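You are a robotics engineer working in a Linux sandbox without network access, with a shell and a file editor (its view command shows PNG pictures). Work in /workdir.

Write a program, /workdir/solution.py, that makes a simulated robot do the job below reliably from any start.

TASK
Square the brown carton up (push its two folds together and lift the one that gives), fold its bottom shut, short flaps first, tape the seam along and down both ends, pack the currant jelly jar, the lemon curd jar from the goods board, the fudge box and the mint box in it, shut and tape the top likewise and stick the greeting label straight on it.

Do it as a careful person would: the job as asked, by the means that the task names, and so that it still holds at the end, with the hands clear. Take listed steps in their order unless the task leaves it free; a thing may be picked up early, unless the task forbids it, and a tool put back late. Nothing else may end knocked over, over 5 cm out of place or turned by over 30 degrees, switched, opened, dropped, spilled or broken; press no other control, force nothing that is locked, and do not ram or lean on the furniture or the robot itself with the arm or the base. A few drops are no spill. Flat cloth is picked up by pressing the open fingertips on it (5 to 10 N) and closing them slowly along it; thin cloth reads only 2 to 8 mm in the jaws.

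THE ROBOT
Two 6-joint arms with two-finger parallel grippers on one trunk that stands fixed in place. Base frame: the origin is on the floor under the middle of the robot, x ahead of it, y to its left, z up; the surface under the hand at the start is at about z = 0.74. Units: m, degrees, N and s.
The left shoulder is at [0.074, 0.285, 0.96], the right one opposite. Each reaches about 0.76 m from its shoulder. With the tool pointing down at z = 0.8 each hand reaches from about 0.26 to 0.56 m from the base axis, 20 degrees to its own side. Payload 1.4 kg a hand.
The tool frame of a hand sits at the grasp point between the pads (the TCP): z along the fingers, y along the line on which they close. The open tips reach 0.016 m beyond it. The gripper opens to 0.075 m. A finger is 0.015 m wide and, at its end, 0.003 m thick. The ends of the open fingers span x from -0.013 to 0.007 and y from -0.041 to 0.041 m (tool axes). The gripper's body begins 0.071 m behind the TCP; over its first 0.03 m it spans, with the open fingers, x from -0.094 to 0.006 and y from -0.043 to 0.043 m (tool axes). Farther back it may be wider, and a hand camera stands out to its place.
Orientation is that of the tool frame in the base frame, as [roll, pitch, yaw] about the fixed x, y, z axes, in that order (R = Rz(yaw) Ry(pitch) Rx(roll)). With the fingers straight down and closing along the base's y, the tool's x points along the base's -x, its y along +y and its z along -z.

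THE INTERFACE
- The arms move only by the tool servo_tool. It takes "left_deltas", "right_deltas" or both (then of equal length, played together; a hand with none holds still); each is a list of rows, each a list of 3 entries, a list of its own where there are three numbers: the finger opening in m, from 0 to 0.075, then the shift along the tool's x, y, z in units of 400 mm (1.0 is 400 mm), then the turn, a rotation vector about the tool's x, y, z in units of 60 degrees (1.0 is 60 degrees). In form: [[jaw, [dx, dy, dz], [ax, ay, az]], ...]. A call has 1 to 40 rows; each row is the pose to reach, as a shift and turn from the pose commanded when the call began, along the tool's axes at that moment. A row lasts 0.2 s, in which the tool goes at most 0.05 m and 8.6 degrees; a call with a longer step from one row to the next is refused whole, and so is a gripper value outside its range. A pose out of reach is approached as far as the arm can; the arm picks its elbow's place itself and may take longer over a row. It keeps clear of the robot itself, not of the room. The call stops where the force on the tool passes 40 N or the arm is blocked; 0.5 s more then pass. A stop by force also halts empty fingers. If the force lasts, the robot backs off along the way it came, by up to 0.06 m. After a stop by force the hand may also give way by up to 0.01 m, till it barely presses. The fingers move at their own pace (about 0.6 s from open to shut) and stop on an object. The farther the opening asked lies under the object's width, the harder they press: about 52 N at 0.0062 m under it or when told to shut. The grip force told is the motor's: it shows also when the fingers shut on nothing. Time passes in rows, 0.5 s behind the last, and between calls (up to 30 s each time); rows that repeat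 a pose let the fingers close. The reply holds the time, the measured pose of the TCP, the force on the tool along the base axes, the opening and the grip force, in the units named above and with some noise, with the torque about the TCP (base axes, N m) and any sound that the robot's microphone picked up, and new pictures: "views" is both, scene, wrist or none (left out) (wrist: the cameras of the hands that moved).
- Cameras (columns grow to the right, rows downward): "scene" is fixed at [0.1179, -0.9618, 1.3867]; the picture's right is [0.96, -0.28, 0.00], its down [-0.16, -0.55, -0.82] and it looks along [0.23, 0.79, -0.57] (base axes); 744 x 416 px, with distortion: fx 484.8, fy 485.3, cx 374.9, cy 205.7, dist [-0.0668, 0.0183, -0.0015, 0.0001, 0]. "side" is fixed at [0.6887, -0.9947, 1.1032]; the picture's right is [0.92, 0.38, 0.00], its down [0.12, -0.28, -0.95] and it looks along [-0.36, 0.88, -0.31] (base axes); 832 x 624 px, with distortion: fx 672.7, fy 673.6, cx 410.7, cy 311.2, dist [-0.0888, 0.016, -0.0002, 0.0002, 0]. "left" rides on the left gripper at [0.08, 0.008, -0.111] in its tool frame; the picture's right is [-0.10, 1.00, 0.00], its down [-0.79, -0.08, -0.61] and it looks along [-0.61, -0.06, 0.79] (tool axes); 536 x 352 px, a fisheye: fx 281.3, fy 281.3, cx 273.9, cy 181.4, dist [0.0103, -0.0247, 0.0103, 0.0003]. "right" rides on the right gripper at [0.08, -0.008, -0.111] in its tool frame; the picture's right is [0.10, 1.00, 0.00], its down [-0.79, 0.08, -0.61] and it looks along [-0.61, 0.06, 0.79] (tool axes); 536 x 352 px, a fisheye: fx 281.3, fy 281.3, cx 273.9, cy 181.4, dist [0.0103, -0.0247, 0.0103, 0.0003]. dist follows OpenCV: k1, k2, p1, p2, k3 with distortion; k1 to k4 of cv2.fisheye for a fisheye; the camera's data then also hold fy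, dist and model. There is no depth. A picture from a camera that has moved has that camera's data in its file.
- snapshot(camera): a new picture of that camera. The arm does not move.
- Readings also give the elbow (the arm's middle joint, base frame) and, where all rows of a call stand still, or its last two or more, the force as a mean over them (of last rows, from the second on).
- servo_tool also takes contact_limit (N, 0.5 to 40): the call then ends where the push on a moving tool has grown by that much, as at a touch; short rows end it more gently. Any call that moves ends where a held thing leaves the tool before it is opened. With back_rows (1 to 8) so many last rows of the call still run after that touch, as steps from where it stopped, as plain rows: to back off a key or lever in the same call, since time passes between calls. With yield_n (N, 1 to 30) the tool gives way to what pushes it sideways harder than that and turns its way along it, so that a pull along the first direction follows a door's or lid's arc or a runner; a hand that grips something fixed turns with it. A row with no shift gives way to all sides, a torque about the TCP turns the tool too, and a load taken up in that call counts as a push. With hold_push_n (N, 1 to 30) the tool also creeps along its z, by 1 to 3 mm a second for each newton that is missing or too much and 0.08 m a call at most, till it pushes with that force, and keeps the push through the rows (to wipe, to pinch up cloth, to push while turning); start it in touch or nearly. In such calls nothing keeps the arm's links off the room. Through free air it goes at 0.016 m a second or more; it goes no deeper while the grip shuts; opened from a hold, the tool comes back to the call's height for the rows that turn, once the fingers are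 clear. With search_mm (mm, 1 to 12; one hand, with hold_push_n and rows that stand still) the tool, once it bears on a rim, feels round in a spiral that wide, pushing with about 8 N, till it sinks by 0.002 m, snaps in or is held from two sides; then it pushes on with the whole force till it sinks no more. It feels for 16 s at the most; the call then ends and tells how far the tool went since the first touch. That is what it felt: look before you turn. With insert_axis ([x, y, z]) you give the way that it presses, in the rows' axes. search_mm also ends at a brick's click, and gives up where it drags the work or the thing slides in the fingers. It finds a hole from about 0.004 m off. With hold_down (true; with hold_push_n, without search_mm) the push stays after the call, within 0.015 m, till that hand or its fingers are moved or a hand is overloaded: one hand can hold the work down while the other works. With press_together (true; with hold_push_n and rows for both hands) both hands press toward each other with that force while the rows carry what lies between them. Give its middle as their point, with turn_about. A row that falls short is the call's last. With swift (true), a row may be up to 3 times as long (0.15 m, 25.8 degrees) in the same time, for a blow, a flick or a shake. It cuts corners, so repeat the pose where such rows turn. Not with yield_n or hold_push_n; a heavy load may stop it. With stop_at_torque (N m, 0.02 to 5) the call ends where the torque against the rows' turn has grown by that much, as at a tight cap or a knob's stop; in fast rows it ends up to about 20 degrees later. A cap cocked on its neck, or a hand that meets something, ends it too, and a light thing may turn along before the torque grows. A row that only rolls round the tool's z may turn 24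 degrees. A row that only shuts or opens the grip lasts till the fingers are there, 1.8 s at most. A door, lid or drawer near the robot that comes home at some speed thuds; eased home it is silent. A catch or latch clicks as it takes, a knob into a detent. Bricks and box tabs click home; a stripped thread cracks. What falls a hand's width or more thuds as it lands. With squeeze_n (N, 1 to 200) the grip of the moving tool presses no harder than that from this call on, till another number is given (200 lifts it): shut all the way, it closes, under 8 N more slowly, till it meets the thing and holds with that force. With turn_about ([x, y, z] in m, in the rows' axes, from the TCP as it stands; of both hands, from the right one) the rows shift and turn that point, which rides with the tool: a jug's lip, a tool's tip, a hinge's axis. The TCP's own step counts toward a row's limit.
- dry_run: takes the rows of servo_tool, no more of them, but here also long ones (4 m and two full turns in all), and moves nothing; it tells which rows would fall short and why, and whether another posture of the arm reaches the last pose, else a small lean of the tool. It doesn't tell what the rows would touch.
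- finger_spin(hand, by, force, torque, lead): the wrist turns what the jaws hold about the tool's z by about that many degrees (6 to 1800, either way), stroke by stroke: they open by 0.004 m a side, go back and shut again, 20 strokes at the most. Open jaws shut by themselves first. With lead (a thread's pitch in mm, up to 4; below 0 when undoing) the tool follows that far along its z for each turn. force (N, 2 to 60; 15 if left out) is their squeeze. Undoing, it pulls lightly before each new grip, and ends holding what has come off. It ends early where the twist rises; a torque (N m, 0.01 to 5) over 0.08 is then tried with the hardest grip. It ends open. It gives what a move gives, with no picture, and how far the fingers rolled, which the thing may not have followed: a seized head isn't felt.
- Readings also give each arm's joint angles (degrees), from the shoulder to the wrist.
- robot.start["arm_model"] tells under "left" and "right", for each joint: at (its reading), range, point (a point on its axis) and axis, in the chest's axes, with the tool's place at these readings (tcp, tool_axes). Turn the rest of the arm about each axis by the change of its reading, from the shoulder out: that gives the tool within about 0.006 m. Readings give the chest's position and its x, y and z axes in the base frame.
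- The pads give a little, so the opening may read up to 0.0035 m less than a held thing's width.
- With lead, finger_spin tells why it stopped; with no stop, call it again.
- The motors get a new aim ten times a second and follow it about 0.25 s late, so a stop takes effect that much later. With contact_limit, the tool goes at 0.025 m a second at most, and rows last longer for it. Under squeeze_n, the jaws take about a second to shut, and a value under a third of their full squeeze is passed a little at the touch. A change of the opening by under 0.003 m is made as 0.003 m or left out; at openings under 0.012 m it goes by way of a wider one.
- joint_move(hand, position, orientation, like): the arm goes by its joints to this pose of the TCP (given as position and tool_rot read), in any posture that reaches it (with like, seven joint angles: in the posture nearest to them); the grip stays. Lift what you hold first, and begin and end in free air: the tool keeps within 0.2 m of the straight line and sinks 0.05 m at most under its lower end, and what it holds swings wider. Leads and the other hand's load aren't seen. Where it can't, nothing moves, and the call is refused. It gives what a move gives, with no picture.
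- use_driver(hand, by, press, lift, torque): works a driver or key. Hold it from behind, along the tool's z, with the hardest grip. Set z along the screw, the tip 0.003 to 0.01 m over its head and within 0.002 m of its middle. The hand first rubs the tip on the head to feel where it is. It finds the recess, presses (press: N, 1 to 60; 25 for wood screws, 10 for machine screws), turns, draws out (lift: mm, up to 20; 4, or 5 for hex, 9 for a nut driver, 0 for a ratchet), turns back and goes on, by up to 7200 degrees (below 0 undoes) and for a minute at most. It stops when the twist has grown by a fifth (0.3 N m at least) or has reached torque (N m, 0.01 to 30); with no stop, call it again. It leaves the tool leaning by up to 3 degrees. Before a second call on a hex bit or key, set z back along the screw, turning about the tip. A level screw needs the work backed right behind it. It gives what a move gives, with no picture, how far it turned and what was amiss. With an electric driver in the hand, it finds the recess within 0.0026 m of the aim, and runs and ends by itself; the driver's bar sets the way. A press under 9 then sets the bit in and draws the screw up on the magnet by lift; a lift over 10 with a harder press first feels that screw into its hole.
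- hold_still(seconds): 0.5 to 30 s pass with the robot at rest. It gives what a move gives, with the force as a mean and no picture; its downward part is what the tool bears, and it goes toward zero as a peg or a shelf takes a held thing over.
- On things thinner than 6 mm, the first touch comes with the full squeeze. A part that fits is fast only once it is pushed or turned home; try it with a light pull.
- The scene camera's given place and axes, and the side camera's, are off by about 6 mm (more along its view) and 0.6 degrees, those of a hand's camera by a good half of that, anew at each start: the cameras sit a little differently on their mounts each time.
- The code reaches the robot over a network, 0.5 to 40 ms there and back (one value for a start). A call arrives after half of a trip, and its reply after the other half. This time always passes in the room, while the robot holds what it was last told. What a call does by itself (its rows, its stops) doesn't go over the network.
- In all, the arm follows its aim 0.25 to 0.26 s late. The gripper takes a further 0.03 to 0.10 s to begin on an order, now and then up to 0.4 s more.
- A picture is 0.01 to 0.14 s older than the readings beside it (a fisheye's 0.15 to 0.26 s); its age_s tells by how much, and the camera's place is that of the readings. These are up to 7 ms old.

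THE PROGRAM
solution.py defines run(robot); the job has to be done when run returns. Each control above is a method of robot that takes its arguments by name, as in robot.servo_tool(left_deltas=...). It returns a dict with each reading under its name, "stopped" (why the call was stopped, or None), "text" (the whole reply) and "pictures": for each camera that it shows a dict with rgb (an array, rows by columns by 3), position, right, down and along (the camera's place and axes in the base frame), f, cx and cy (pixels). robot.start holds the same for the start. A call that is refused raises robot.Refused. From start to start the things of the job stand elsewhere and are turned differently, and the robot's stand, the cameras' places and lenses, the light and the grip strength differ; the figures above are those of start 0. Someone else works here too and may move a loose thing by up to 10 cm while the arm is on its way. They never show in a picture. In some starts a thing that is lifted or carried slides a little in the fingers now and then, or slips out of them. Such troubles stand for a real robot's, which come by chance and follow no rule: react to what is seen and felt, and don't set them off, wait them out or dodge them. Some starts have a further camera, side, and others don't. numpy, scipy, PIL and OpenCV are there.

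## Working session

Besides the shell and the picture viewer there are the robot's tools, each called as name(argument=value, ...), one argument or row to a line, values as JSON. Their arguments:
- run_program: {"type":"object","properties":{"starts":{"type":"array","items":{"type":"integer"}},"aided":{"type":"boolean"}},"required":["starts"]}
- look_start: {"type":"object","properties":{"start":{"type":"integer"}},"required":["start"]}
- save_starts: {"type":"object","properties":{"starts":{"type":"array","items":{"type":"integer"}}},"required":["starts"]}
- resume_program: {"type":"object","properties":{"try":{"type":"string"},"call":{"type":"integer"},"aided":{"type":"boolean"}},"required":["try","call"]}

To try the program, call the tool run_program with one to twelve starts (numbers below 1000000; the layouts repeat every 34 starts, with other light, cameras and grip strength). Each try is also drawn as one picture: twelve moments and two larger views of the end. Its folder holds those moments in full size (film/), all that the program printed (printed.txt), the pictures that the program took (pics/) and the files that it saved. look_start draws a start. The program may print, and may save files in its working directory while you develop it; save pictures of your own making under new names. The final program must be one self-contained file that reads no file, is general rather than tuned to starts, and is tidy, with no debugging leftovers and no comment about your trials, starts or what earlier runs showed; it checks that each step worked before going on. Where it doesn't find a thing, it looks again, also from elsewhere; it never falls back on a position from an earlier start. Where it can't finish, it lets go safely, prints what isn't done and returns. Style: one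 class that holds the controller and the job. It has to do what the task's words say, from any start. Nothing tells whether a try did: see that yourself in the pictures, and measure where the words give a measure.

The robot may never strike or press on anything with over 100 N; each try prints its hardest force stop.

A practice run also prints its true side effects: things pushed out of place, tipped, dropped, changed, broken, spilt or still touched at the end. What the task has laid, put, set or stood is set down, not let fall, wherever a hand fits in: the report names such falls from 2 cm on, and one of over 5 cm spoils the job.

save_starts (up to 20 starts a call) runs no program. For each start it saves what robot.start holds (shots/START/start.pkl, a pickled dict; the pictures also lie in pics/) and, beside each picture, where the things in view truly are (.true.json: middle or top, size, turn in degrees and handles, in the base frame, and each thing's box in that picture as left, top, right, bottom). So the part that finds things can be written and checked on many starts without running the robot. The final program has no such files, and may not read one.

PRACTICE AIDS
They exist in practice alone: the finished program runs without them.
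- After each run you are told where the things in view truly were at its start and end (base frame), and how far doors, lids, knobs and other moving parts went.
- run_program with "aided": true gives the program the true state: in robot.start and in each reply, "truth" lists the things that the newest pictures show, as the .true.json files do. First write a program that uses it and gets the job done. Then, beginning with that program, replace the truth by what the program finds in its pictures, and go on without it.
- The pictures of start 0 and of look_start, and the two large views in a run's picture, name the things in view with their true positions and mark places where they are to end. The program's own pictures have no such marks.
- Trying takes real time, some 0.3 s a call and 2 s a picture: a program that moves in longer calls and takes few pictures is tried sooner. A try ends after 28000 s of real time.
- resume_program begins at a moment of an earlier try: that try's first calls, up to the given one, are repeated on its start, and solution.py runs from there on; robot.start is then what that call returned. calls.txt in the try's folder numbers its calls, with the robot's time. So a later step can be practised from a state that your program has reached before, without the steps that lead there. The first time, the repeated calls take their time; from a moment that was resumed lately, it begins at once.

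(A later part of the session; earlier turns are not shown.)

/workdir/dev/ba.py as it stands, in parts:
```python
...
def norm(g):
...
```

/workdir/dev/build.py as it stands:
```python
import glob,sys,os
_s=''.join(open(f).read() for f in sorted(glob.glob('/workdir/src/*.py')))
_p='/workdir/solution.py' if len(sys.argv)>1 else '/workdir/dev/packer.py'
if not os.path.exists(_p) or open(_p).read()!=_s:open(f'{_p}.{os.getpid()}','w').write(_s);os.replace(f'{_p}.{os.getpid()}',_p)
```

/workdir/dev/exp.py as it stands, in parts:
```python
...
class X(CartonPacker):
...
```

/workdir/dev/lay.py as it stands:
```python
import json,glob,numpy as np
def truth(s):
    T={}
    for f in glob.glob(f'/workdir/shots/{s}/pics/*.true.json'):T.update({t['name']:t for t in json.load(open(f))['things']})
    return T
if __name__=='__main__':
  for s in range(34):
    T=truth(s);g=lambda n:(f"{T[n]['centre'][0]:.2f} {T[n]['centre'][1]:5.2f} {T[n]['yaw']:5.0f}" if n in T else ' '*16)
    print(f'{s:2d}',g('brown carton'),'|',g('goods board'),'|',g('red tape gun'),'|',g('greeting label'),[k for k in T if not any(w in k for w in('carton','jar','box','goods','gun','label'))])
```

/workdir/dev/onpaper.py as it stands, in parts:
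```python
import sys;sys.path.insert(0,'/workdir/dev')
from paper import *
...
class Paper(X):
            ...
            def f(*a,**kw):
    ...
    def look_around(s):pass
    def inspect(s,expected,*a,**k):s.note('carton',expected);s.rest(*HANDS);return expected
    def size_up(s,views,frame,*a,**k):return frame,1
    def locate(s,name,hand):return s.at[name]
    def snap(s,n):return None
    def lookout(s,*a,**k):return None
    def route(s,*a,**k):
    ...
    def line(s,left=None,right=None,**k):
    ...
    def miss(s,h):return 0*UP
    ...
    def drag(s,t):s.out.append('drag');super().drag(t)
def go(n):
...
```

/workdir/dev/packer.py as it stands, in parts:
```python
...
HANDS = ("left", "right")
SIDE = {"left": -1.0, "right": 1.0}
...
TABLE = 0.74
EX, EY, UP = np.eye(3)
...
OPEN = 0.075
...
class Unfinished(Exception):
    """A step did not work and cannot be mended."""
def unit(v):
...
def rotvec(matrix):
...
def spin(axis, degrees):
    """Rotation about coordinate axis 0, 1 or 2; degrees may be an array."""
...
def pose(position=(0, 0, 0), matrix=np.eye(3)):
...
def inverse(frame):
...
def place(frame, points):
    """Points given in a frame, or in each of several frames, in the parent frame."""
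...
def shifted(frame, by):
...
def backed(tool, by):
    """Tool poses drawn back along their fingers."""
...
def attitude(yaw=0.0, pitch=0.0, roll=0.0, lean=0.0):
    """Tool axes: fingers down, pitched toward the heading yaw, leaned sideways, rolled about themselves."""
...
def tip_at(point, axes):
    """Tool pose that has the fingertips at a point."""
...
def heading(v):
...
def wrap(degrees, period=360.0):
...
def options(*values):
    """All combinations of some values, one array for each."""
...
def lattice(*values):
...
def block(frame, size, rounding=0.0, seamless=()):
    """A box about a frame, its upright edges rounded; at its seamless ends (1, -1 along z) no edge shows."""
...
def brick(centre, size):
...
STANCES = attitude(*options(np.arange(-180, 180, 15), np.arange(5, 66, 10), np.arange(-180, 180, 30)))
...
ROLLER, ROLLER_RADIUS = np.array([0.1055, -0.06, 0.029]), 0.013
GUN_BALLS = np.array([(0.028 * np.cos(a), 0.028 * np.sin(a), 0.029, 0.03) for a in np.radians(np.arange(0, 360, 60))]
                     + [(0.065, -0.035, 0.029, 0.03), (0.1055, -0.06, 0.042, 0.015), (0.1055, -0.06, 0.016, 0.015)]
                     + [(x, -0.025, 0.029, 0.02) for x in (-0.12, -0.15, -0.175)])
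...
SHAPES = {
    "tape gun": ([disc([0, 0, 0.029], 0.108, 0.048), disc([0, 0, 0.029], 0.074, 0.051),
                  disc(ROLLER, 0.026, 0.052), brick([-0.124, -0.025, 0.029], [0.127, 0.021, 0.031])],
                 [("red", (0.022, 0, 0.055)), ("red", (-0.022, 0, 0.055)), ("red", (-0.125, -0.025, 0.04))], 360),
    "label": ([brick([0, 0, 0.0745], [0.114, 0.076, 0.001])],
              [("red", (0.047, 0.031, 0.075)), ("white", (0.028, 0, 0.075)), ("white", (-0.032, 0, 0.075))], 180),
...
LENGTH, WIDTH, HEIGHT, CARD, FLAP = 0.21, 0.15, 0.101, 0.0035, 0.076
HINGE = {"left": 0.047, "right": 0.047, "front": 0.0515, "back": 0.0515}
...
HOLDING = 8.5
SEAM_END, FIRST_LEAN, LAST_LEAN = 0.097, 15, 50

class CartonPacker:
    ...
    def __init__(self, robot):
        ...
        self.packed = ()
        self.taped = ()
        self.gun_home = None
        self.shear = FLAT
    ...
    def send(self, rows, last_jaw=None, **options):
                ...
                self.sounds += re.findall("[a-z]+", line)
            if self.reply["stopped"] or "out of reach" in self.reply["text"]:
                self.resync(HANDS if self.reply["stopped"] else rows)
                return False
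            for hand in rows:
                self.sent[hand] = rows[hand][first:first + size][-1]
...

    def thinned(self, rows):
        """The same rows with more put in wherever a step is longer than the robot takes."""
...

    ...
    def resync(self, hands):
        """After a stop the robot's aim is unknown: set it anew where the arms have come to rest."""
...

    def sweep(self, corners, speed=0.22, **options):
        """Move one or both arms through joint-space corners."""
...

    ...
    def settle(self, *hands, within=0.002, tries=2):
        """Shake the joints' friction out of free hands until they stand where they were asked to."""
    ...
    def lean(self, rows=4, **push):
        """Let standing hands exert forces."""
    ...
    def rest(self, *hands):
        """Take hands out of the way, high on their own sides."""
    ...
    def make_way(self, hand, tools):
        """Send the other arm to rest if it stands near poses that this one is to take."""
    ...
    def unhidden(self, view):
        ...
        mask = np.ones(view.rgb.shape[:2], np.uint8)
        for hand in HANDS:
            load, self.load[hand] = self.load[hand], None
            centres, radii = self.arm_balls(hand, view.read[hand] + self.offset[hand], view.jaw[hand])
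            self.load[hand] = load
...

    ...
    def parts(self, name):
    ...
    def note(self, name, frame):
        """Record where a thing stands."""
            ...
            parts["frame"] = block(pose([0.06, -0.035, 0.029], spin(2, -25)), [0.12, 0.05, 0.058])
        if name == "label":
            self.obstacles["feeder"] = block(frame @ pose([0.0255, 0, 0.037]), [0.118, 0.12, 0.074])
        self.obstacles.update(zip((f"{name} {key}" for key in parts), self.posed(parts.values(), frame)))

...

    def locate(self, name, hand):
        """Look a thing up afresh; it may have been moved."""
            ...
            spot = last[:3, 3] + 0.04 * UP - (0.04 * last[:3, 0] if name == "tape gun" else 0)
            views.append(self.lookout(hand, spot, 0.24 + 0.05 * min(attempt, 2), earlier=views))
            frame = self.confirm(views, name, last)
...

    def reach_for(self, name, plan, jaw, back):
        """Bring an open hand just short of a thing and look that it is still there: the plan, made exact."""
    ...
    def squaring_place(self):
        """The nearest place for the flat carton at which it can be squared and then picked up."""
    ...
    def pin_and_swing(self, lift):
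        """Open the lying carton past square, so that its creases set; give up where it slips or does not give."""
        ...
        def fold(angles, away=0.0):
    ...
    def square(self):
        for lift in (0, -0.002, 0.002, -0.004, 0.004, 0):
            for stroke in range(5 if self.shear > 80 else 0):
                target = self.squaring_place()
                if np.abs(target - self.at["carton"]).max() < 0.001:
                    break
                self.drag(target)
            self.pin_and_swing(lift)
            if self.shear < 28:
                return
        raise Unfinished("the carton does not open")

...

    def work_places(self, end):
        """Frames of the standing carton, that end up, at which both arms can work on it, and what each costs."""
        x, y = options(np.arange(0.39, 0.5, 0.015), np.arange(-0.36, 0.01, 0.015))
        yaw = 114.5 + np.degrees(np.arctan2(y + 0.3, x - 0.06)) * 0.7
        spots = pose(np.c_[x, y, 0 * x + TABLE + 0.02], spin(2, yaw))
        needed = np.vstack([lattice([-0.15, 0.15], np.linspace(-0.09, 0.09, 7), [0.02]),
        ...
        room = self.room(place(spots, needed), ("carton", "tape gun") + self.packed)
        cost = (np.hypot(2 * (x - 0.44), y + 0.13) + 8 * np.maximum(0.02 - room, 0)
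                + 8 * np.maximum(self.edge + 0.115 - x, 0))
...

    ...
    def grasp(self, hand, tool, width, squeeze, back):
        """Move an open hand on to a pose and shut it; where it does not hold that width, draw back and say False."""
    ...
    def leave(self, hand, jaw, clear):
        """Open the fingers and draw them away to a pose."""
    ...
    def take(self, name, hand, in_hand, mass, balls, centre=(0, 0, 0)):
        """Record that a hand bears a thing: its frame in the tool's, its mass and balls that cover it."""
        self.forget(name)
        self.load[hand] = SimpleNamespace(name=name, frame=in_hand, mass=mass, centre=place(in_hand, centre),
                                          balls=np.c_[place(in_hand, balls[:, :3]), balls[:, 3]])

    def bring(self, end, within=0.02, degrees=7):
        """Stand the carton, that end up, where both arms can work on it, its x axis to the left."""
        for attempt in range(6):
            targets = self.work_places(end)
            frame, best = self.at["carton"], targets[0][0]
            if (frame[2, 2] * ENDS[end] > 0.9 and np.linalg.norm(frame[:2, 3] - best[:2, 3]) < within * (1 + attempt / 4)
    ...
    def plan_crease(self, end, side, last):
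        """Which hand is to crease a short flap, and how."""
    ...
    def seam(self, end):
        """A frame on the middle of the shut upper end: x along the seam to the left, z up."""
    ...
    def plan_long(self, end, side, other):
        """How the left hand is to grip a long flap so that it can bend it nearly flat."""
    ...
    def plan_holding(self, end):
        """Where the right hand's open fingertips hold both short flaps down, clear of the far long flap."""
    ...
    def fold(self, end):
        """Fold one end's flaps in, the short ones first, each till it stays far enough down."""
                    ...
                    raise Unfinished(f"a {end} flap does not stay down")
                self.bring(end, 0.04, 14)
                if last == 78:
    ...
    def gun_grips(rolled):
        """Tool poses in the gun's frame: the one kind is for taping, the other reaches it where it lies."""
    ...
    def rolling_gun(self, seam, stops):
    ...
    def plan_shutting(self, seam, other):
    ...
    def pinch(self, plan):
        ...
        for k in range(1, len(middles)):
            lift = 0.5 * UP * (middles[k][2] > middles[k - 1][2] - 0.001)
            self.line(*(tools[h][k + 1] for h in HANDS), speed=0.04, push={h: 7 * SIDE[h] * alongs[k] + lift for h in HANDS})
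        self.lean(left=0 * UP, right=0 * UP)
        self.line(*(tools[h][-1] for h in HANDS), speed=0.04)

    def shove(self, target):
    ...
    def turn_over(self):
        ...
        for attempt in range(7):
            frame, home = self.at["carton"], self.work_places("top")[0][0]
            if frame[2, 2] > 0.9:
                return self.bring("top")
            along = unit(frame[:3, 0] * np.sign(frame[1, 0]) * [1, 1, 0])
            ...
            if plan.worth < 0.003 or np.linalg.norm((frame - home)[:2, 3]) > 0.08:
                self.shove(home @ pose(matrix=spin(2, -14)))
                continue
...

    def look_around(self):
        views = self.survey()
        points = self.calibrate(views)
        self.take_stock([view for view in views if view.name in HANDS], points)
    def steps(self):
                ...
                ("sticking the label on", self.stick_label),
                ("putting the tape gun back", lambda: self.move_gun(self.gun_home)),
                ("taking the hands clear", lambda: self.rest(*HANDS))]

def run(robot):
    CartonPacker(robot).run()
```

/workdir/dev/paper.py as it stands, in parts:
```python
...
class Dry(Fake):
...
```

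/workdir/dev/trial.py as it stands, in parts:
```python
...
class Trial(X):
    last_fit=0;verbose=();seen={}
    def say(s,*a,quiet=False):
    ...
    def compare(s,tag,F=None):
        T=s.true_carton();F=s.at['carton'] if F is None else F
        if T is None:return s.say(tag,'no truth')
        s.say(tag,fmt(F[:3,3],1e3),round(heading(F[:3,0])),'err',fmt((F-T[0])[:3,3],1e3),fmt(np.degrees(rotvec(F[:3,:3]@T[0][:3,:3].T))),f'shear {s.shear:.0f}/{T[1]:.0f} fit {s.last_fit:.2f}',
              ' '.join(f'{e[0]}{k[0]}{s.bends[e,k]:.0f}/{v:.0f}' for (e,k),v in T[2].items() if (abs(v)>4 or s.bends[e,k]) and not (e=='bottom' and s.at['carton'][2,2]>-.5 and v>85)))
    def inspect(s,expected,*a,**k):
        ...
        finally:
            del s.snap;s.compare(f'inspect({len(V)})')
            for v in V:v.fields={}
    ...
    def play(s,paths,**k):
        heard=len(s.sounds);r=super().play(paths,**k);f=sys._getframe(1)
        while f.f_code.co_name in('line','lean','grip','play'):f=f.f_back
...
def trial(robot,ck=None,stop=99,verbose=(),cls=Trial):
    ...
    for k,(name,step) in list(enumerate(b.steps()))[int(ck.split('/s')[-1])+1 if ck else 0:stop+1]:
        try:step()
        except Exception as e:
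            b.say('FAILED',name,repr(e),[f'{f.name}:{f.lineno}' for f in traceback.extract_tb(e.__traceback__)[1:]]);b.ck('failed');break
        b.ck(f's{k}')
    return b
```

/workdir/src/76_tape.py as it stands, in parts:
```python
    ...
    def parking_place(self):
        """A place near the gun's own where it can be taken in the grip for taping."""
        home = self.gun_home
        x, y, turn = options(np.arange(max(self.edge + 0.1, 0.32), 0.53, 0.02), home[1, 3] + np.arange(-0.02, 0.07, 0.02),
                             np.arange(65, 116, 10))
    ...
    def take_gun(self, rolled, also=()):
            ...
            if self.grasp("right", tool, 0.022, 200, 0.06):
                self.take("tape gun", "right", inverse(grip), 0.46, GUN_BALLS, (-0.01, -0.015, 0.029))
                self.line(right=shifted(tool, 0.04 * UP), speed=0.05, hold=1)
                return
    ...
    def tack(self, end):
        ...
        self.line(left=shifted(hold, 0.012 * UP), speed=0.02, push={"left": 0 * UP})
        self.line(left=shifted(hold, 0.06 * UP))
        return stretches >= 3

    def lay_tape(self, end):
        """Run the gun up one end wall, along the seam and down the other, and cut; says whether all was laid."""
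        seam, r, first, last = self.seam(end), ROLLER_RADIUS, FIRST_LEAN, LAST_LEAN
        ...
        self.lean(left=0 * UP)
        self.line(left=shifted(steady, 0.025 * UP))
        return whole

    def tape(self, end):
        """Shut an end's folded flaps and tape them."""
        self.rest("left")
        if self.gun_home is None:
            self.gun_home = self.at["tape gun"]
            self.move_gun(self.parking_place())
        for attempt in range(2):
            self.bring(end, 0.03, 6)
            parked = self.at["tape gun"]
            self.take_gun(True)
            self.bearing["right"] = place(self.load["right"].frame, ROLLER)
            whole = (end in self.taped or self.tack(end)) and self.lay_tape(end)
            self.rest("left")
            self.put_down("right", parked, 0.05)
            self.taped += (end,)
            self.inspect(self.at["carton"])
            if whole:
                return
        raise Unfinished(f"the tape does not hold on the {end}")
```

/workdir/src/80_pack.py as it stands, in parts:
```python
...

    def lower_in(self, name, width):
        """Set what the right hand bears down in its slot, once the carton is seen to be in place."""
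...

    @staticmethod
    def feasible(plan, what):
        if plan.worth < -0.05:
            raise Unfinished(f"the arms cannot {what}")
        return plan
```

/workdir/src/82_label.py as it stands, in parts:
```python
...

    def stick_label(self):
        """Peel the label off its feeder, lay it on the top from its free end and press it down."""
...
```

```bash
cd /workdir; cp -r src /workdir/tmp/src_080; cat > tmp/ed1.py <<'EOF'
import sys;sys.path.insert(0,'/workdir/dev');from sub import sub
sub('00_','''        self.taped = ()
''','''        self.tacked = ()
        self.taped = ()
''','SEAM_END, FIRST_LEAN, LAST_LEAN = 0.097, 15, 50','SEAM_END, FIRST_LEAN, LAST_LEAN, TAPING_HEADING = 0.097, 15, 50, 131.5')
sub('20_','''            if self.reply["stopped"] or "out of reach" in self.reply["text"]:
                self.resync(HANDS if self.reply["stopped"] else rows)
                return False
''','''            lost = [h for h in HANDS if self.load[h] is not None and self.width(h) < 0.6 * self.load[h].width - 0.0005]
            if lost:
                self.lose(lost[0])
            if self.reply["stopped"] or "out of reach" in self.reply["text"]:
                self.resync(HANDS if self.reply["stopped"] else rows)
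                return False
''','''    def thinned(self, rows):''','''    def lose(self, hand):
        """A thing has slipped out of a hand: it is to be looked for below."""
        load, self.load[hand] = self.load[hand], None
        frame = self.tool(hand) @ load.frame
        self.resync(HANDS)
        if load.name != "carton":
            frame = pose(np.r_[frame[:2, 3], self.at[load.name][2, 3]], spin(2, heading(frame[:3, 0])))
        self.note(load.name, frame)
        raise Unfinished(f"the {load.name} has slipped out of the {hand} hand")

    def thinned(self, rows):''','''    def sweep(self, corners''','''    @staticmethod
    def feasible(plan, what):
        if plan.worth < -0.05:
            raise Unfinished(f"the arms cannot {what}")
        return plan

    def sweep(self, corners''')
sub('55_','''        if name == "label":
            self.obstacles["feeder"] = block(frame @ pose([0.0255, 0, 0.037]), [0.118, 0.12, 0.074])
''','''        if name == "label":
            parts["feeder"] = brick([0.0255, 0, 0.037], [0.118, 0.12, 0.074])
''')
sub('60_','''            for hand in HANDS:
                views.append(self.lookout(hand, expected[:3, 3], 0.35 + 0.03 * attempt, 54, views, 27))
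''','''            for hand in (h for h in HANDS if self.load[h] is None):
                views.append(self.lookout(hand, expected[:3, 3], 0.35 + 0.03 * attempt, 54, views, 27))
''')
sub('70_','''        for lift in (0, -0.002, 0.002, -0.004, 0.004, 0):
            for stroke in range(5 if self.shear > 80 else 0):
                target = self.squaring_place()
                if np.abs(target - self.at["carton"]).max() < 0.001:
                    break
                self.drag(target)
            self.pin_and_swing(lift)
            if self.shear < 28:
                return
        raise Unfinished("the carton does not open")''','''        """Open the flat carton into a tube, pinning it a little higher or lower each time that it fails."""
        lifts = [0, -0.002, 0.002, -0.004]
        while self.shear >= 28:
            if not lifts:
                raise Unfinished("the carton does not open")
            for stroke in range(5 if self.shear > 80 else 0):
                target = self.squaring_place()
                if np.abs(target - self.at["carton"]).max() < 0.001:
                    break
                self.drag(target)
            self.pin_and_swing(lifts.pop(0))''')
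sub('72_','''    def work_places(self, end):
        """Frames of the standing carton, that end up, at which both arms can work on it, and what each costs."""
        x, y = options(np.arange(0.39, 0.5, 0.015), np.arange(-0.36, 0.01, 0.015))
        yaw = 114.5 + np.degrees(np.arctan2(y + 0.3, x - 0.06)) * 0.7
''','''    def work_places(self, end, filling=False):
        """Frames of the standing carton, that end up, at which both arms can work on it, and what each costs."""
        x, y = options(np.arange(0.39, 0.5, 0.015), np.arange(-0.36, 0.01, 0.015))
        yaw = 112 + np.degrees(np.arctan2(y + 0.3, x - 0.06)) * 0.7 if filling else TAPING_HEADING + 0 * x
''','''        cost = (np.hypot(2 * (x - 0.44), y + 0.13) + 8''','''        cost = (np.hypot(2 * (x - 0.44 - 0.025 * (end == "top")), y + 0.14) + 8''',
'''        self.load[hand] = SimpleNamespace(name=name, frame=in_hand, mass=mass, centre=place(in_hand, centre),
                                          balls=np.c_[place(in_hand, balls[:, :3]), balls[:, 3]])''',
'''        self.load[hand] = SimpleNamespace(name=name, frame=in_hand, mass=mass, centre=place(in_hand, centre),
                                          balls=np.c_[place(in_hand, balls[:, :3]), balls[:, 3]], width=self.width(hand))''',
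'''    def bring(self, end, within=0.02, degrees=7):''','''    def bring(self, end, within=0.02, degrees=7, filling=False):''',
'''            targets = self.work_places(end)
            frame, best''','''            targets = self.work_places(end, filling)
            frame, best''')
sub('74_','self.bring(end, 0.04, 14)','self.bring(end, 0.04, 14, end == "top")')
sub('76_','''        home = self.gun_home
''','''        home = self.at["tape gun"]
''','''                self.take("tape gun", "right", inverse(grip), 0.46, GUN_BALLS, (-0.01, -0.015, 0.029))
''','''                self.gun_home = self.at["tape gun"] if self.gun_home is None else self.gun_home
                self.take("tape gun", "right", inverse(grip), 0.46, GUN_BALLS, (-0.01, -0.015, 0.029))
''','''        self.line(left=shifted(hold, 0.06 * UP))
        return stretches >= 3
''','''        self.line(left=shifted(hold, 0.06 * UP))
        if stretches < 3:
            raise Unfinished(f"the tape does not take on the {end}")
        self.tacked += (end,)
''','''and cut; says whether all was laid."""''','''and cut."""''','''        self.line(left=shifted(steady, 0.025 * UP))
        return whole
''','''        self.line(left=shifted(steady, 0.025 * UP))
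        if not whole:
            raise Unfinished(f"the tape on the {end} is not whole")
        self.taped += (end,)
''')
s=open('/workdir/src/76_tape.py').read();s=s[:s.index('    def tape(self, end):')]+'''    def tape(self, end):
        """Shut an end's folded flaps and tape them."""
        if end in self.taped:
            return
        if end not in self.tacked:
            self.fold(end)
        self.bring(end, 0.03, 3.5)
        self.rest("left")
        if self.plan_gun([self.at["tape gun"]], True).worth < 0.002:
            self.move_gun(self.parking_place())
        self.take_gun(True)
        self.bearing["right"] = place(self.load["right"].frame, ROLLER)
        if end not in self.tacked:
            self.tack(end)
        self.lay_tape(end)
        self.rest("left")
        self.put_down("right", self.at["tape gun"], 0.05)
        self.inspect(self.at["carton"])

    def return_gun(self):
        """Put the tape gun back where it lay."""
        for attempt in range(3):
            self.move_gun(self.gun_home)
            off = inverse(self.gun_home) @ self.locate("tape gun", "right")
            if np.linalg.norm(off[:2, 3]) < 0.02 and abs(heading(off[:3, 0])) < 12:
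                return
        raise Unfinished("the tape gun does not come to lie in its place")
''';open('/workdir/src/76_tape.py','w').write(s)
sub('78_','''            lift = 0.5 * UP * (middles[k][2] > middles[k - 1][2] - 0.001)
            self.line(*(tools[h][k + 1] for h in HANDS), speed=0.04, push={h: 7 * SIDE[h] * alongs[k] + lift for h in HANDS})
''','''            lift = 0.5 * UP * (middles[k][2] > middles[k - 1][2] - 0.001)
            friction = {h: 0.3 * len(self.packed) * unit((tools[h][k + 1] - tools[h][k])[:3, 3] + 1e-9) for h in HANDS}
            self.line(*(tools[h][k + 1] for h in HANDS), speed=0.04,
                      push={h: 7 * SIDE[h] * alongs[k] + lift + friction[h] for h in HANDS})
''','''self.at["carton"], self.work_places("top")[0][0]
            if frame[2, 2] > 0.9:
                return self.bring("top")''','''self.at["carton"], self.work_places("top", True)[0][0]
            if frame[2, 2] > 0.9:
                return self.bring("top", filling=True)''','spin(2, -14)','spin(2, -12)')
s=open('/workdir/src/80_pack.py').read();s=s[:s.index('    def lower_in(')]+'''    def lower_in(self, name):
        """Set what the right hand bears down in its slot, once the carton is seen to be still in place."""
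        slot, carton, width = self.plan_slot(name), self.at["carton"], self.width("right")
        over = shifted(slot.low, 0.09 * UP)
        self.make_way("right", slot.high)
        self.go("right", slot.high, speed=0.18)
        self.inspect(carton)
        if np.abs(self.at["carton"] - carton)[:2, 3].max() > 0.015:
            raise Unfinished("the carton has been moved")
        self.note("carton", carton)
        self.make_way("right", np.array([over, slot.low]))
        self.line(right=over, speed=0.08)
        self.settle("right")
        self.line(right=shifted(slot.low, 0.012 * UP), speed=0.05)
        self.line(right=shifted(slot.low, -0.003 * UP), speed=0.02, hold=1)
        if self.miss("right")[2] > 0.017:
            self.line(right=[over, slot.high], speed=0.06)
            raise Unfinished(f"the {name} does not go down into the carton")
        frame = slot.low @ self.load["right"].frame
        self.load["right"] = None
        self.grip("right", 0, 2)
        self.grip("right", width + 0.008)
        self.packed += (name,)
        self.line(right=[over, shifted(slot.high, -0.02 * UP)], speed=0.08)
        self.note(name, pose(np.r_[frame[:2, 3], TABLE + 2 * CARD], spin(2, heading(frame[:3, 0]))))

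    def pack(self, name):
        """Put one of the goods into the carton and see that it stands there."""
        jar = name.endswith("jar")
        width, height = (0.053, 0.072) if jar else (0.05, 0.042)
        balls = np.c_[lattice([0], [0] if jar else [-0.01, 0.01], [0.025, height - 0.022]), [0.028] * (4 - 2 * jar)]
        for attempt in range(5):
            if name in self.packed:
                return
            self.bring("top", 0.03, 9, True)
            plan = self.reach_for(name, lambda: self.feasible(self.plan_packing(name), f"reach the {name}"), OPEN, 0.06)
            hand, tool = plan.hand, self.at[name] @ plan.grip
            if not self.grasp(hand, tool, width, 25, 0.06):
                continue
            self.take(name, hand, inverse(plan.grip), 0.22 if jar else 0.07, balls, (0, 0, height / 2))
            self.line(**{hand: shifted(tool, 0.03 * UP)}, speed=0.08)
            if hand == "left":
                self.put_down(hand, plan.frame, OPEN)
                continue
            self.lower_in(name)
            self.locate(name, "right", 80)
            return self.inspect(self.at["carton"])
        raise Unfinished(f"the {name} cannot be packed")
''';open('/workdir/src/80_pack.py','w').write(s)
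sub('55_','def locate(self, name, hand):','def locate(self, name, hand, steepness=60):','0.24 + 0.05 * min(attempt, 2), earlier=views))','0.25 + 0.05 * min(attempt, 2), steepness, views))')
s=open('/workdir/src/82_label.py').read();s=s[:s.index('    def stick_label(')]+'''    def peel_label(self):
        """Pinch the label's free end and draw it off its feeder."""
        grip = self.reach_for("label", self.plan_label, 0.03, 0.05).grip
        frame = self.at["label"]
        self.line(left=frame @ grip, speed=0.03)
        self.settle("left")
        self.grip("left", 0, squeeze_n=200)
        self.line(left=frame @ shifted(grip, [-0.03, 0, 0.01]), speed=0.03)
        self.line(left=frame @ shifted(grip, [-0.1, 0, 0.06]), speed=0.05)
        self.take("label", "left", inverse(grip), 0, np.array([(0, 0, 0.05, 0.035), (0.03, 0, 0.02, 0.035)]))
        self.note("label", frame)

    def dab(self, spot, axes):
        """Press the right fingertips on a spot."""
        self.line(right=[shifted(self.aimed("right"), 0.012 * UP), tip_at(spot + 0.012 * UP, axes)], speed=0.05,
                  push={"right": [0 * UP] * 4})
        self.line(right=tip_at(spot, axes), speed=0.02)
        self.lean(right=-6 * UP)

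    def lay_label(self):
        """Lay the label on the top from its hanging end, pin that down, let go and press the rest on."""
        arc = self.label_arc([52, 45, 35, 25, 15, 6]) @ inverse(self.load["left"].frame)
        self.go("left", shifted(arc[0], 0.015 * UP), speed=0.15)
        self.settle("left")
        self.line(left=arc[1:], speed=0.03)
        self.load["left"] = None
        spots = place(self.label_arc([0])[0], lattice([0.035, 0.005, -0.025, -0.047], [0], [0.0745]))
        axes, _ = self.stance("right", spots[:1], cost=0.01 * STANCES[:, 2, 2], enough=0.02, ignore=["carton"],
                              extra=[block(self.at["carton"], [0.217, 0.157, 0.085])])
        self.go("right", tip_at(spots[0] + 0.02 * UP, axes), 0)
        self.settle("right", within=0.004, tries=1)
        self.dab(spots[0], axes)
        self.jaw["left"] = 0.014
        self.line(left=shifted(arc[-1], 0.007 * UP), hold=3)
        self.line(left=shifted(backed(arc[-1], 0.03), 0.012 * UP), speed=0.03)
        self.line(left=shifted(backed(arc[-1], 0.07), 0.03 * UP), speed=0.05)
        self.rest("left")
        for spot in spots[1:]:
            self.dab(spot, axes)
        self.line(right=shifted(self.aimed("right"), 0.04 * UP), speed=0.05, push={"right": [0 * UP] * 4})

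    def stick_label(self):
        """Move the label from its feeder to the carton's top and see that it lies there."""
        self.bring("top", 0.04, 14)
        self.rest("right")
        self.peel_label()
        self.lay_label()
        lying, views = self.label_arc([0])[0], []
        for hand in HANDS[::-1] * 2:
            views.append(self.lookout(hand, place(lying, 0.0745 * UP), 0.28, 70, views))
            if self.confirm(views, "label", lying, 0.02) is not None:
                return
        raise Unfinished("the label is not seen on the carton")
''';open('/workdir/src/82_label.py','w').write(s)
sub('90_','lambda: self.move_gun(self.gun_home))','self.return_gun)','''    def look_around(self):
''','''    def look_around(self):
        """Calibrate the arms and cameras and find all things."""
''','''self.rest(*HANDS))]
''','''self.rest(*HANDS))]

    def let_go(self):
        """Draw both hands off the work, set down what they bear where they took it, and take them clear."""
        for hand in HANDS[::-1]:
            back, up = options([0, 0.03, 0.06], [0, 0.03, 0.06, 0.09])
            tool = self.aimed(hand)
            tools = pose(tool[:3, 3] + np.outer(up, UP) - np.outer(back, tool[:3, 2]), tool[:3, :3])
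            clear = tools[self.choose(hand, tools[:, None], 0.05 * np.hypot(back, up), 0.03)[0]]
            if self.load[hand] is None:
                self.leave(hand, min(self.width(hand) + 0.02, OPEN) if self.width(hand) > 0.001 else 0, clear)
            else:
                self.lean(**{hand: 0 * UP})
                self.line(**{hand: clear})
        for hand in HANDS:
            if self.load[hand] is not None:
                self.put_down(hand, self.at[self.load[hand].name], min(self.width(hand) + 0.025, OPEN))
        self.rest(*HANDS)

    def recover(self):
        """Let go, and measure the carton anew: it may have slid, tipped, sheared or opened its flaps."""
        self.let_go()
        if "goods board" in self.at:
            frame = self.at["carton"]
            end = "top" if "bottom" in self.taped else "bottom"
            loose = [(end, side) for side in HINGE if self.bends[end, side] > 0 and end not in self.tacked]
            tipped = [self.tipped(frame, k) for k in (1, 2, 3) if end == "top" and not self.packed]
            self.inspect(frame, 14 * (not self.tacked), loose, tipped)

    def attempt(self, name, step):
        """Try a step up to three times; says whether it was done."""
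        for tries in range(3):
            try:
                if tries:
                    self.recover()
                step()
                return True
            except (Unfinished, ValueError, self.robot.Refused) as trouble:
                self.report(name, trouble)
        return False

    @staticmethod
    def report(name, trouble):
        print(f"Trouble in {name}: {trouble}.")

    def run(self):
        steps = self.steps()
        while steps and self.attempt(*steps[0]):
            steps.pop(0)
        if steps:
            try:
                self.let_go()
            except (Unfinished, ValueError, self.robot.Refused) as trouble:
                self.report("letting go", trouble)
            print("Not done: " + "; ".join(name for name, _ in steps) + ".")
        else:
            print("The carton is packed, taped and labelled.")

''')
sub('/workdir/dev/trial.py','''        try:step()
        except Exception as e:
            b.say('FAILED',name,repr(e),[f'{f.name}:{f.lineno}' for f in traceback.extract_tb(e.__traceback__)[1:]]);b.ck('failed');break
''','''        try:
            if not b.attempt(name,step):raise Unfinished('given up')
        except Exception as e:
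            b.say('FAILED',name,repr(e),[f'{f.name}:{f.lineno}' for f in traceback.extract_tb(e.__traceback__)[1:]]);b.ck('failed');break
''','''    def locate(s,name,hand):
        s.seen={};F=super().locate(name,hand);s.check(name);return F
''','''    def locate(s,name,*a):
        s.seen={};F=super().locate(name,*a);s.check(name);return F
    def report(s,name,e):
        s.say('TROUBLE',name,repr(e),[f'{f.name}:{f.lineno}' for f in traceback.extract_tb(e.__traceback__)[1:]]);s.ck(f'trouble{s.robot.n}')
    def confirm(s,views,name,frame,*a):
        F=super().confirm(views,name,frame,*a)
        if frame is not None:
            e=''
            if TN.get(name,name) in s.seen and name!='carton':
                T=true_frame(s.seen,name);G=frame if F is None else F;e=f"err{fmt((G-T)[:2,3],1e3)} {wrap(heading(G[:3,0])-heading(T[:3,0]),SHAPES[name][2] or 1):.0f}"
            s.say('confirm',name,len(views),f'fit {s.fits:.2f}','NO' if F is None else 'moved'+fmt((F-frame)[:2,3],1e3),e,quiet=F is not None)
        return F
    def match(s,*a,**k):
        r=super().match(*a,**k);s.fits=r[1];return r
''','''        heard=len(s.sounds);r=super().play''','''        if s.reply['time']>s.cap:raise TimeoutError
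        heard=len(s.sounds);r=super().play''','last_fit=0;','last_fit=0;cap=2000;',
'''            del s.snap;s.compare(f'inspect({len(V)})')''','''            del s.snap;s.compare(f'{sys._getframe(1).f_code.co_name}({len(V)})')''',
'''        if T is None:return s.say(tag,'no truth')
        s.say(tag,''','''        if T is None:return s.say(tag,'no truth')
        calm=np.abs((F-T[0])[:3,3]).max()<.009 and np.linalg.norm(rotvec(F[:3,:3]@T[0][:3,:3].T))<.05 and s.last_fit>.45 and tag.endswith(('(1)','(2)')) and tag.startswith(('pack','lower_in','crease','fold'))
        s.say(tag,''','''and v>85)))''','''and v>85)),quiet=calm)''')
sub('/workdir/dev/onpaper.py','def locate(s,name,hand)','def locate(s,name,*a)')
EOF
python3 tmp/ed1.py && python3 dev/build.py && grep -n '"feeder"\|ignore=\["label"\]' src/*.py; export OMP_NUM_THREADS=1; (python3 dev/onpaper.py 0 2 3 &  python3 dev/onpaper.py 27 18 32; wait)
```

```text
src/55_scene.py:19:            parts["feeder"] = brick([0.0255, 0, 0.037], [0.118, 0.12, 0.074])
src/82_label.py:17:                                  skip=FINGERTIPS, ignore=["label"], other=False)
27 | squa8 | carrR10 | creaR9 creaR6 hold8 long12 long12 | gunR-219 gunR12 gunR12 shut11 stea12 | pinc-224 pinc-7 pinc10 pinc10 pinc10 | packR8 slot4 | packL8 packR8 slot4 | packL8 packR8 slot5 | packL8 packR8 slot-1 | creaR12 creaR0 hold8 long9 long12 | pinc6 gunR12 gunR12 shut11 stea12 | labeL6 | gunR12 | | 1027s/39s
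0 | drag squa6 | carrR10 | creaR9 creaR6 hold8 long12 long12 | gunR12 gunR12 shut11 stea12 | pinc-218 pinc-24 pinc10 pinc9 pinc-7 | packR8 slot4 | packR8 slot4 | packR0 slot5 | packR3 slot4 | pinc-2 creaR12 creaR0 hold8 long-15 long0 | pinc10 gunR12 gunR12 shut11 stea12 | labeL6 | gunR12 | | 995s/40s
2 | squa8 | carrR10 | creaR9 creaR6 hold8 long12 long12 | gunR-230 gunR12 gunR12 shut11 stea12 | pinc-224 pinc-2 pinc10 pinc10 pinc10 | packL8 packR8 slot4 | packL8 packR8 slot4 | packL8 packR8 slot5 | packL8 packR8 slot0 | creaR12 creaR0 hold8 long12 long12 | pinc-1 gunR12 gunR12 shut11 stea12 | labeL6 | gunR12 | | 1032s/37s
18 | drag drag squa6 | carrR10 | creaR9 creaR6 hold8 long12 long12 | gunR-240 gunR12 gunR11 shut11 stea12 | pinc10 pinc10 pinc4 | packR8 slot4 | packL8 packR8 slot4 | packL8 packR8 slot5 | packL8 packR8 slot-207 <r1@2052> <r1@2064> | creaR12 creaR0 hold8 long-5 long12 | gunR11 gunR11 shut11 stea12 | labeL6 | gunR12 | | 1027s/51s
3 | squa8 | carrR10 | creaR9 creaR6 hold8 long12 long12 | gunR-242 gunR12 gunR12 shut11 stea12 | pinc-15 pinc3 pinc10 pinc10 pinc10 | packL8 packR8 slot4 | packR4 slot4 | packL8 packR8 slot5 | packL8 packR8 slot2 | creaR12 creaR0 hold8 long9 long12 | pinc-6 gunR12 gunR12 shut11 stea12 | labeL6 | gunR12 | | 1033s/44s
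32 | squa8 | carrR10 | creaR9 creaR6 hold8 long12 long12 | gunR-249 gunR12 gunR12 shut11 stea12 | pinc10 pinc5 pinc-8 | packL8 packR8 slot4 | packL8 packR8 slot4 | packL8 packR8 slot5 | packL7 packR7 slot-5 | creaR12 creaR0 hold8 long4 long12 | pinc-2 gunR12 gunR12 shut11 stea12 | labeL6 | gunR12 | | 1038s/46s
```

```bash
cd /workdir; cat > tmp/ed2.py <<'EOF'
import sys;sys.path.insert(0,'/workdir/dev');from sub import sub
sub('55_','''            parts["feeder"] = brick([0.0255, 0, 0.037], [0.118, 0.12, 0.074])
''','''            self.obstacles["feeder"] = block(frame @ pose([0.0255, 0, 0.037]), [0.118, 0.12, 0.074])
''')
sub('82_','''        self.note("label", frame)
''','')
EOF
python3 tmp/ed2.py; cat > dev/t_top.py <<'EOF'
import sys;sys.path.insert(0,'/workdir/dev')
from paper import *
b=X(Dry(3));b.shear=0
room=dict(b.obstacles)
for x in map(float,sys.argv[1:]):
  for y in (-.12,-.16,-.2,-.24):
    o=[]
    for yaw in (110,117,124,131):
        b.obstacles=dict(room);b.packed=();b.bends={k:(90. if k[0]=='bottom' else 0.) for k in b.bends};b.goal['left']=np.radians(REST['left'])
        b.note('carton',pose([x,y,TABLE+SHUT],spin(2,yaw)));w=[]
        for name in GOODS:
            jar=name.endswith('jar');g=pose([0,-SLOTS[name][-1],.059 if jar else .044],spin(2,90)@attitude(0,0))
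            b.take(name,'right',inverse(g),.2,np.array([[0,0,.025,.028]]));p=b.plan_slot(name);w.append(p.worth);F=p.low@b.load['right'].frame;b.load['right']=None
            b.note(name,pose(np.r_[F[:2,3],TABLE+2*CARD],spin(2,heading(F[:3,0]))));b.packed+=(name,)
        for side,last in(('left',105),('right',122)):
            w.append(b.plan_crease('top',side,last).worth);b.bends['top',side]=.6*last;b.note('carton',b.at['carton'])
        h=b.plan_holding('top');b.goal['right']=b.solve('right',h.tool)[0];b.jaw['right']=OPEN;w.append(b.plan_long('top','back',True).worth)
        b.bends.update({('top','back'):44.,('top','left'):84.,('top','right'):84.});b.note('carton',b.at['carton']);b.goal['right']=np.radians(REST['right']);w.append(b.plan_long('top','front',True).worth)
        o.append(' '.join(f'{max(v*1e3,-99):3.0f}' for v in np.array(w)[[0,3,5,6,7]]))
    print(x,f'{y:.2f}',' | '.join(o),flush=True)
EOF
export OMP_NUM_THREADS=1; (python3 dev/t_top.py .44 .455 > tmp/a.txt &  python3 dev/t_top.py .47 .485 > tmp/b.txt; wait); cat tmp/a.txt tmp/b.txt
```

```text
0.44 -0.12   4   2   1  -1  12 |   4   3   1  -4  12 |   4   3   1  -4  12 |   4   5   1  -5  12
0.44 -0.16   4   6   1   4  12 |   4   7   1  -4  12 |   4   7   1  -3  12 |   4   9   1  -3  12
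0.44 -0.20   4   9   1  12  12 |   4   9   1   7  12 |   4   9   1   2  12 |   4   9   1   2  12
0.44 -0.24   4   9   1  12  12 |   3   9   1  12  12 |   4   9   1   7  12 |   4   9   1   4  12
0.455 -0.12   4 -99   1   1  12 |   4  -1   1   1  12 |   4   0   1   1  12 |   4   1   1   1  12
0.455 -0.16   4   3   1   8  12 |   4   4   1   8  12 |   4   5   1   1  12 |   3   6   1   1  12
0.455 -0.20   4   6   1  12  12 |   4   7   1  10  12 |   4   8   1   8  12 |   4   9   1   6  12
0.455 -0.24   4   8   1  12  12 |   3   9   1  12  12 |   4   9   1  12  12 |   4   9   1   6  12
0.47 -0.12   4 -99   1   3  12 |   4 -99   1   4  12 |   4 -99   1   5  12 |   4 -99   1   1  12
0.47 -0.16   4  -1   1  10  12 |   4   0   1  12  12 |   4   1   1  10  12 |   4   3   1   3  12
0.47 -0.20   4   3   1  12  12 |   4   4   1  12  12 |   4   5   1  12  12 |   4   7   1   8  12
0.47 -0.24   4   5   1  12  12 |   4   6   1  12  12 |   4   8   1  12  12 |   4   9   1  12  12
0.485 -0.12   4 -99   1   6  12 |   4 -99   1   7  12 |   4 -99   1   9  12 |   4 -99   1  10  12
0.485 -0.16   4 -99   1  12  12 |   4 -99   1  12  12 |   4 -99   1  12  12 |   4  -1   1  11  12
0.485 -0.20   4 -99   1  12  12 |   4   0   1  12  12 |   4   2   1  12  12 |   3   3   1  12  12
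0.485 -0.24   4   2   1  12  12 |   4   3   1  12  12 |   4   5   1  12  12 |   4   6   1  12  12
```

```bash
cd /workdir; cat > dev/t_tape.py <<'EOF'
import sys;sys.path.insert(0,'/workdir/dev')
from paper import *
b=X(Dry(3));b.shear=0
room=dict(b.obstacles);r=ROLLER_RADIUS;first,last=FIRST_LEAN,LAST_LEAN
for x in map(float,sys.argv[1:]):
  for y in (-.16,-.19,-.22,-.25):
    o=[]
    for yaw in (119,125,131,137):
      w=[]
      for end in ('top',):
        b.obstacles=dict(room);b.packed=();b.bends={k:90. for k in b.bends};b.goal['left']=np.radians(REST['left']);b.load['right']=None
        F=pose([x,y,TABLE+SHUT],spin(2,yaw));b.note('carton',F)
        w.append(b.plan_pinch(np.array([F[:3,3]-.02*UP]*2),[F[:3,0]]*2).worth*1e3)
        g=b.gun_grips(True)[0];b.take('tape gun','right',inverse(g),.46,GUN_BALLS);b.jaw['right']=.022;seam=b.seam(end)
        wall,deep=LENGTH/2+CARD+r,-.046
        along=[(-0.02,r,first+5),(0.04,r,35),(SEAM_END,r,last-4)]
        others=b.solve("right",b.rolling_gun(seam,along+[(wall+0.012,r,last),(wall,deep,last)]))[0]
        w.append(b.solve('right',b.rolling_gun(seam,along+[(-wall-.015,deep,first),(-SEAM_END,r,first),(wall,deep,last),(wall,deep,22),(wall+.025,.04,35)]))[1].min())
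        w.append(b.plan_shutting(seam,b.solve("right",b.rolling_gun(seam,[(0.,r,first)]))[0][0]).worth*1e3)
        st=b.plan_steadying(seam,others);w.append(st.worth*1e3)
        q=b.solve('left',st.tool)[0];w.append(min(b.apart('left',*b.arm_balls('left',q,0,FINGERTIPS),k) for k in others)*1e3)
      o.append(' '.join(f'{max(v,-99):3.0f}' for v in w))
    print(x,f'{y:.2f}',' | '.join(o),flush=True)
EOF
export OMP_NUM_THREADS=1; (python3 dev/t_tape.py .425 .44 > tmp/a.txt &  python3 dev/t_tape.py .455 .47 > tmp/b.txt; wait); echo "pinch gunmargin shut steady gap   at 119 125 131 137"; cat tmp/a.txt tmp/b.txt; python3 - <<'EOF'
import sys;sys.path.insert(0,'/workdir/dev')
from paper import *
for n in range(34):
    b=X(Dry(n));layout(b,n);t=b.work_places('top',True)[0][0]
    print(n,'edge',round(b.edge,2),'gun',b.at['tape gun'][:2,3].round(2),'board',b.at['goods board'][:2,3].round(2),'label',b.at['label'][:2,3].round(2),'flat',b.at['carton'][:2,3].round(2),'top',t[:2,3].round(3))
EOF
```

```text
pinch gunmargin shut steady gap   at 119 125 131 137
0.425 -0.16  10  22  11 -10 -10 |  10  25  11  12  13 |   9  21  11  12  34 |  10  16  11  12  45
0.425 -0.19  10  24  11  -5  -5 |  10  21  11  12  18 |  10  17  11  12  39 |   4  10  11  12  34
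0.425 -0.22  10  21  11   0   0 |  10  17  11   4  33 |   9  11  11  12  43 | -99   4  11  12  42
0.425 -0.25  10  17  11   0   0 |  10  13  11  12  13 |   0   5  11  12  25 | -99  -1  11  12  31
0.44 -0.16  10  25  11 -17 -17 |  10  27  11  12  12 |  10  22  11  12  30 |   7  17  11  12  34
0.44 -0.19  10  26  11 -11 -11 |  10  22  11  12  13 |  10  18  11  12  43 | -13  10  11  12  42
0.44 -0.22  10  22  11  -2  -2 |  10  18  11  12  13 |   5  12  11  12  25 | -99   5  11  12  31
0.44 -0.25  10  19  11   0   0 |   9  14  11  12  13 | -99   6  11  12  25 | -99  -1  11  12  31
0.455 -0.16  10  27  11 -20 -20 |  10  29  11   7   7 |  10  24  11  12  25 |  -1  18  11  12  42
0.455 -0.19  10  29  11 -14 -14 |  10  24  11  12  13 |   9  19  11  12  25 | -99  11  11  12  31
0.455 -0.22  10  24  11  -2  -2 |  10  20  11  12  13 |  -1  13  11  12  25 | -99   5  11  12  31
0.455 -0.25  10  21  11 -19 -19 |   6  15  11   2  13 | -99   7  11  12  25 | -99   0  11  12  31
0.47 -0.16  10  29  11 -25 -25 |  10  30  11   2   2 |   9  26  11  12  25 | -99  19  11  12  31
0.47 -0.19  10  31  11 -19 -19 |  10  26  11  11  11 |   3  20  11  12  25 | -99  12  11  12  31
0.47 -0.22   8  26  11 -19 -19 |   9  22  11   2  13 | -99  14  11  12  25 | -99   7  11  12  31
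0.47 -0.25  10  23  11 -19 -19 |   0  16  11  -7  -7 | -99   8  11   4   4 | -99   1  11   6  37
0 edge 0.19 gun [ 0.4  -0.62] board [0.28 0.  ] label [0.55 0.  ] flat [ 0.37 -0.36] top [ 0.39  -0.225]
1 edge 0.27 gun [ 0.56 -0.52] board [0.48 0.06] label [0.65 0.11] flat [ 0.45 -0.25] top [ 0.465 -0.225]
2 edge 0.27 gun [ 0.57 -0.57] board [0.46 0.1 ] label [0.64 0.06] flat [ 0.46 -0.3 ] top [ 0.465 -0.195]
3 edge 0.27 gun [ 0.58 -0.52] board [0.46 0.12] label [0.71 0.08] flat [ 0.47 -0.23] top [ 0.45 -0.18]
4 edge 0.2 gun [ 0.5  -0.61] board [0.35 0.11] label [0.59 0.09] flat [ 0.39 -0.27] top [ 0.42 -0.15]
5 edge 0.28 gun [ 0.56 -0.59] board [0.42 0.12] label [0.6 0.1] flat [ 0.46 -0.26] top [ 0.45 -0.15]
6 edge 0.16 gun [ 0.49 -0.55] board [0.38 0.11] label [0.59 0.1 ] flat [ 0.39 -0.23] top [ 0.45  -0.165]
7 edge 0.32 gun [ 0.62 -0.53] board [0.45 0.14] label [0.71 0.13] flat [ 0.52 -0.2 ] top [ 0.465 -0.15 ]
8 edge 0.26 gun [ 0.58 -0.47] board [0.39 0.18] label [0.68 0.12] flat [ 0.49 -0.14] top [ 0.465 -0.135]
9 edge 0.17 gun [ 0.53 -0.67] board [ 0.3  -0.02] label [0.54 0.03] flat [ 0.43 -0.32] top [ 0.435 -0.255]
10 edge 0.32 gun [ 0.6 -0.6] board [0.5  0.12] label [0.74 0.05] flat [ 0.53 -0.29] top [ 0.465 -0.165]
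11 edge 0.29 gun [ 0.56 -0.6 ] board [0.49 0.09] label [0.66 0.02] flat [ 0.51 -0.24] top [ 0.465 -0.195]
12 edge 0.29 gun [ 0.55 -0.65] board [0.42 0.06] label [0.67 0.02] flat [ 0.49 -0.31] top [ 0.465 -0.21 ]
13 edge 0.18 gun [ 0.48 -0.59] board [0.32 0.1 ] label [0.55 0.07] flat [ 0.42 -0.25] top [ 0.435 -0.18 ]
14 edge 0.24 gun [ 0.55 -0.59] board [0.37 0.07] label [0.58 0.06] flat [ 0.46 -0.27] top [ 0.435 -0.21 ]
15 edge 0.25 gun [ 0.52 -0.65] board [0.38 0.04] label [ 0.59 -0.02] flat [ 0.44 -0.32] top [ 0.435 -0.225]
16 edge 0.18 gun [ 0.47 -0.42] board [0.31 0.23] label [0.56 0.19] flat [ 0.39 -0.1 ] top [ 0.405 -0.135]
17 edge 0.17 gun [ 0.48 -0.66] board [0.39 0.05] label [0.59 0.05] flat [ 0.36 -0.31] top [ 0.435 -0.195]
18 edge 0.18 gun [ 0.45 -0.42] board [0.3 0.2] label [0.57 0.21] flat [ 0.33 -0.09] top [ 0.45 -0.09]
19 edge 0.19 gun [ 0.49 -0.59] board [0.39 0.09] label [0.63 0.11] flat [ 0.38 -0.25] top [ 0.465 -0.165]
20 edge 0.17 gun [ 0.43 -0.58] board [0.31 0.09] label [0.52 0.08] flat [ 0.38 -0.23] top [ 0.405 -0.165]
21 edge 0.2 gun [ 0.47 -0.49] board [0.33 0.19] label [0.54 0.19] flat [ 0.41 -0.15] top [ 0.405 -0.135]
22 edge 0.32 gun [ 0.59 -0.53] board [0.45 0.21] label [0.64 0.17] flat [ 0.52 -0.21] top [ 0.465 -0.135]
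23 edge 0.27 gun [ 0.57 -0.51] board [0.5 0.1] label [0.7  0.08] flat [ 0.53 -0.22] top [ 0.465 -0.18 ]
24 edge 0.21 gun [ 0.44 -0.56] board [0.37 0.16] label [0.56 0.11] flat [ 0.36 -0.24] top [ 0.405 -0.135]
25 edge 0.2 gun [ 0.47 -0.67] board [0.34 0.04] label [ 0.57 -0.01] flat [ 0.38 -0.34] top [ 0.405 -0.225]
26 edge 0.17 gun [ 0.46 -0.51] board [0.26 0.2 ] label [0.51 0.16] flat [ 0.41 -0.16] top [ 0.435 -0.135]
27 edge 0.22 gun [ 0.51 -0.55] board [0.41 0.1 ] label [0.61 0.1 ] flat [ 0.47 -0.25] top [ 0.465 -0.18 ]
28 edge 0.21 gun [ 0.52 -0.58] board [0.34 0.11] label [0.55 0.08] flat [ 0.42 -0.24] top [ 0.42  -0.165]
29 edge 0.29 gun [ 0.58 -0.6 ] board [0.42 0.06] label [0.63 0.04] flat [ 0.49 -0.28] top [ 0.465 -0.21 ]
30 edge 0.28 gun [ 0.58 -0.46] board [0.41 0.26] label [0.63 0.22] flat [ 0.49 -0.14] top [ 0.465 -0.135]
31 edge 0.35 gun [ 0.61 -0.51] board [0.54 0.16] label [0.75 0.13] flat [ 0.52 -0.18] top [ 0.465 -0.135]
32 edge 0.28 gun [ 0.61 -0.44] board [0.52 0.23] label [0.69 0.22] flat [ 0.44 -0.12] top [ 0.465 -0.135]
33 edge 0.29 gun [ 0.54 -0.63] board [0.42 0.12] label [0.64 0.06] flat [ 0.47 -0.29] top [ 0.465 -0.15 ]
```

```bash
cd /workdir; python3 dev/mont.py tmp/m1.png 3 0.75 shots/{18,16,32,30,8,0}/pics/000_scene.png
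```

```text
(no output)
```

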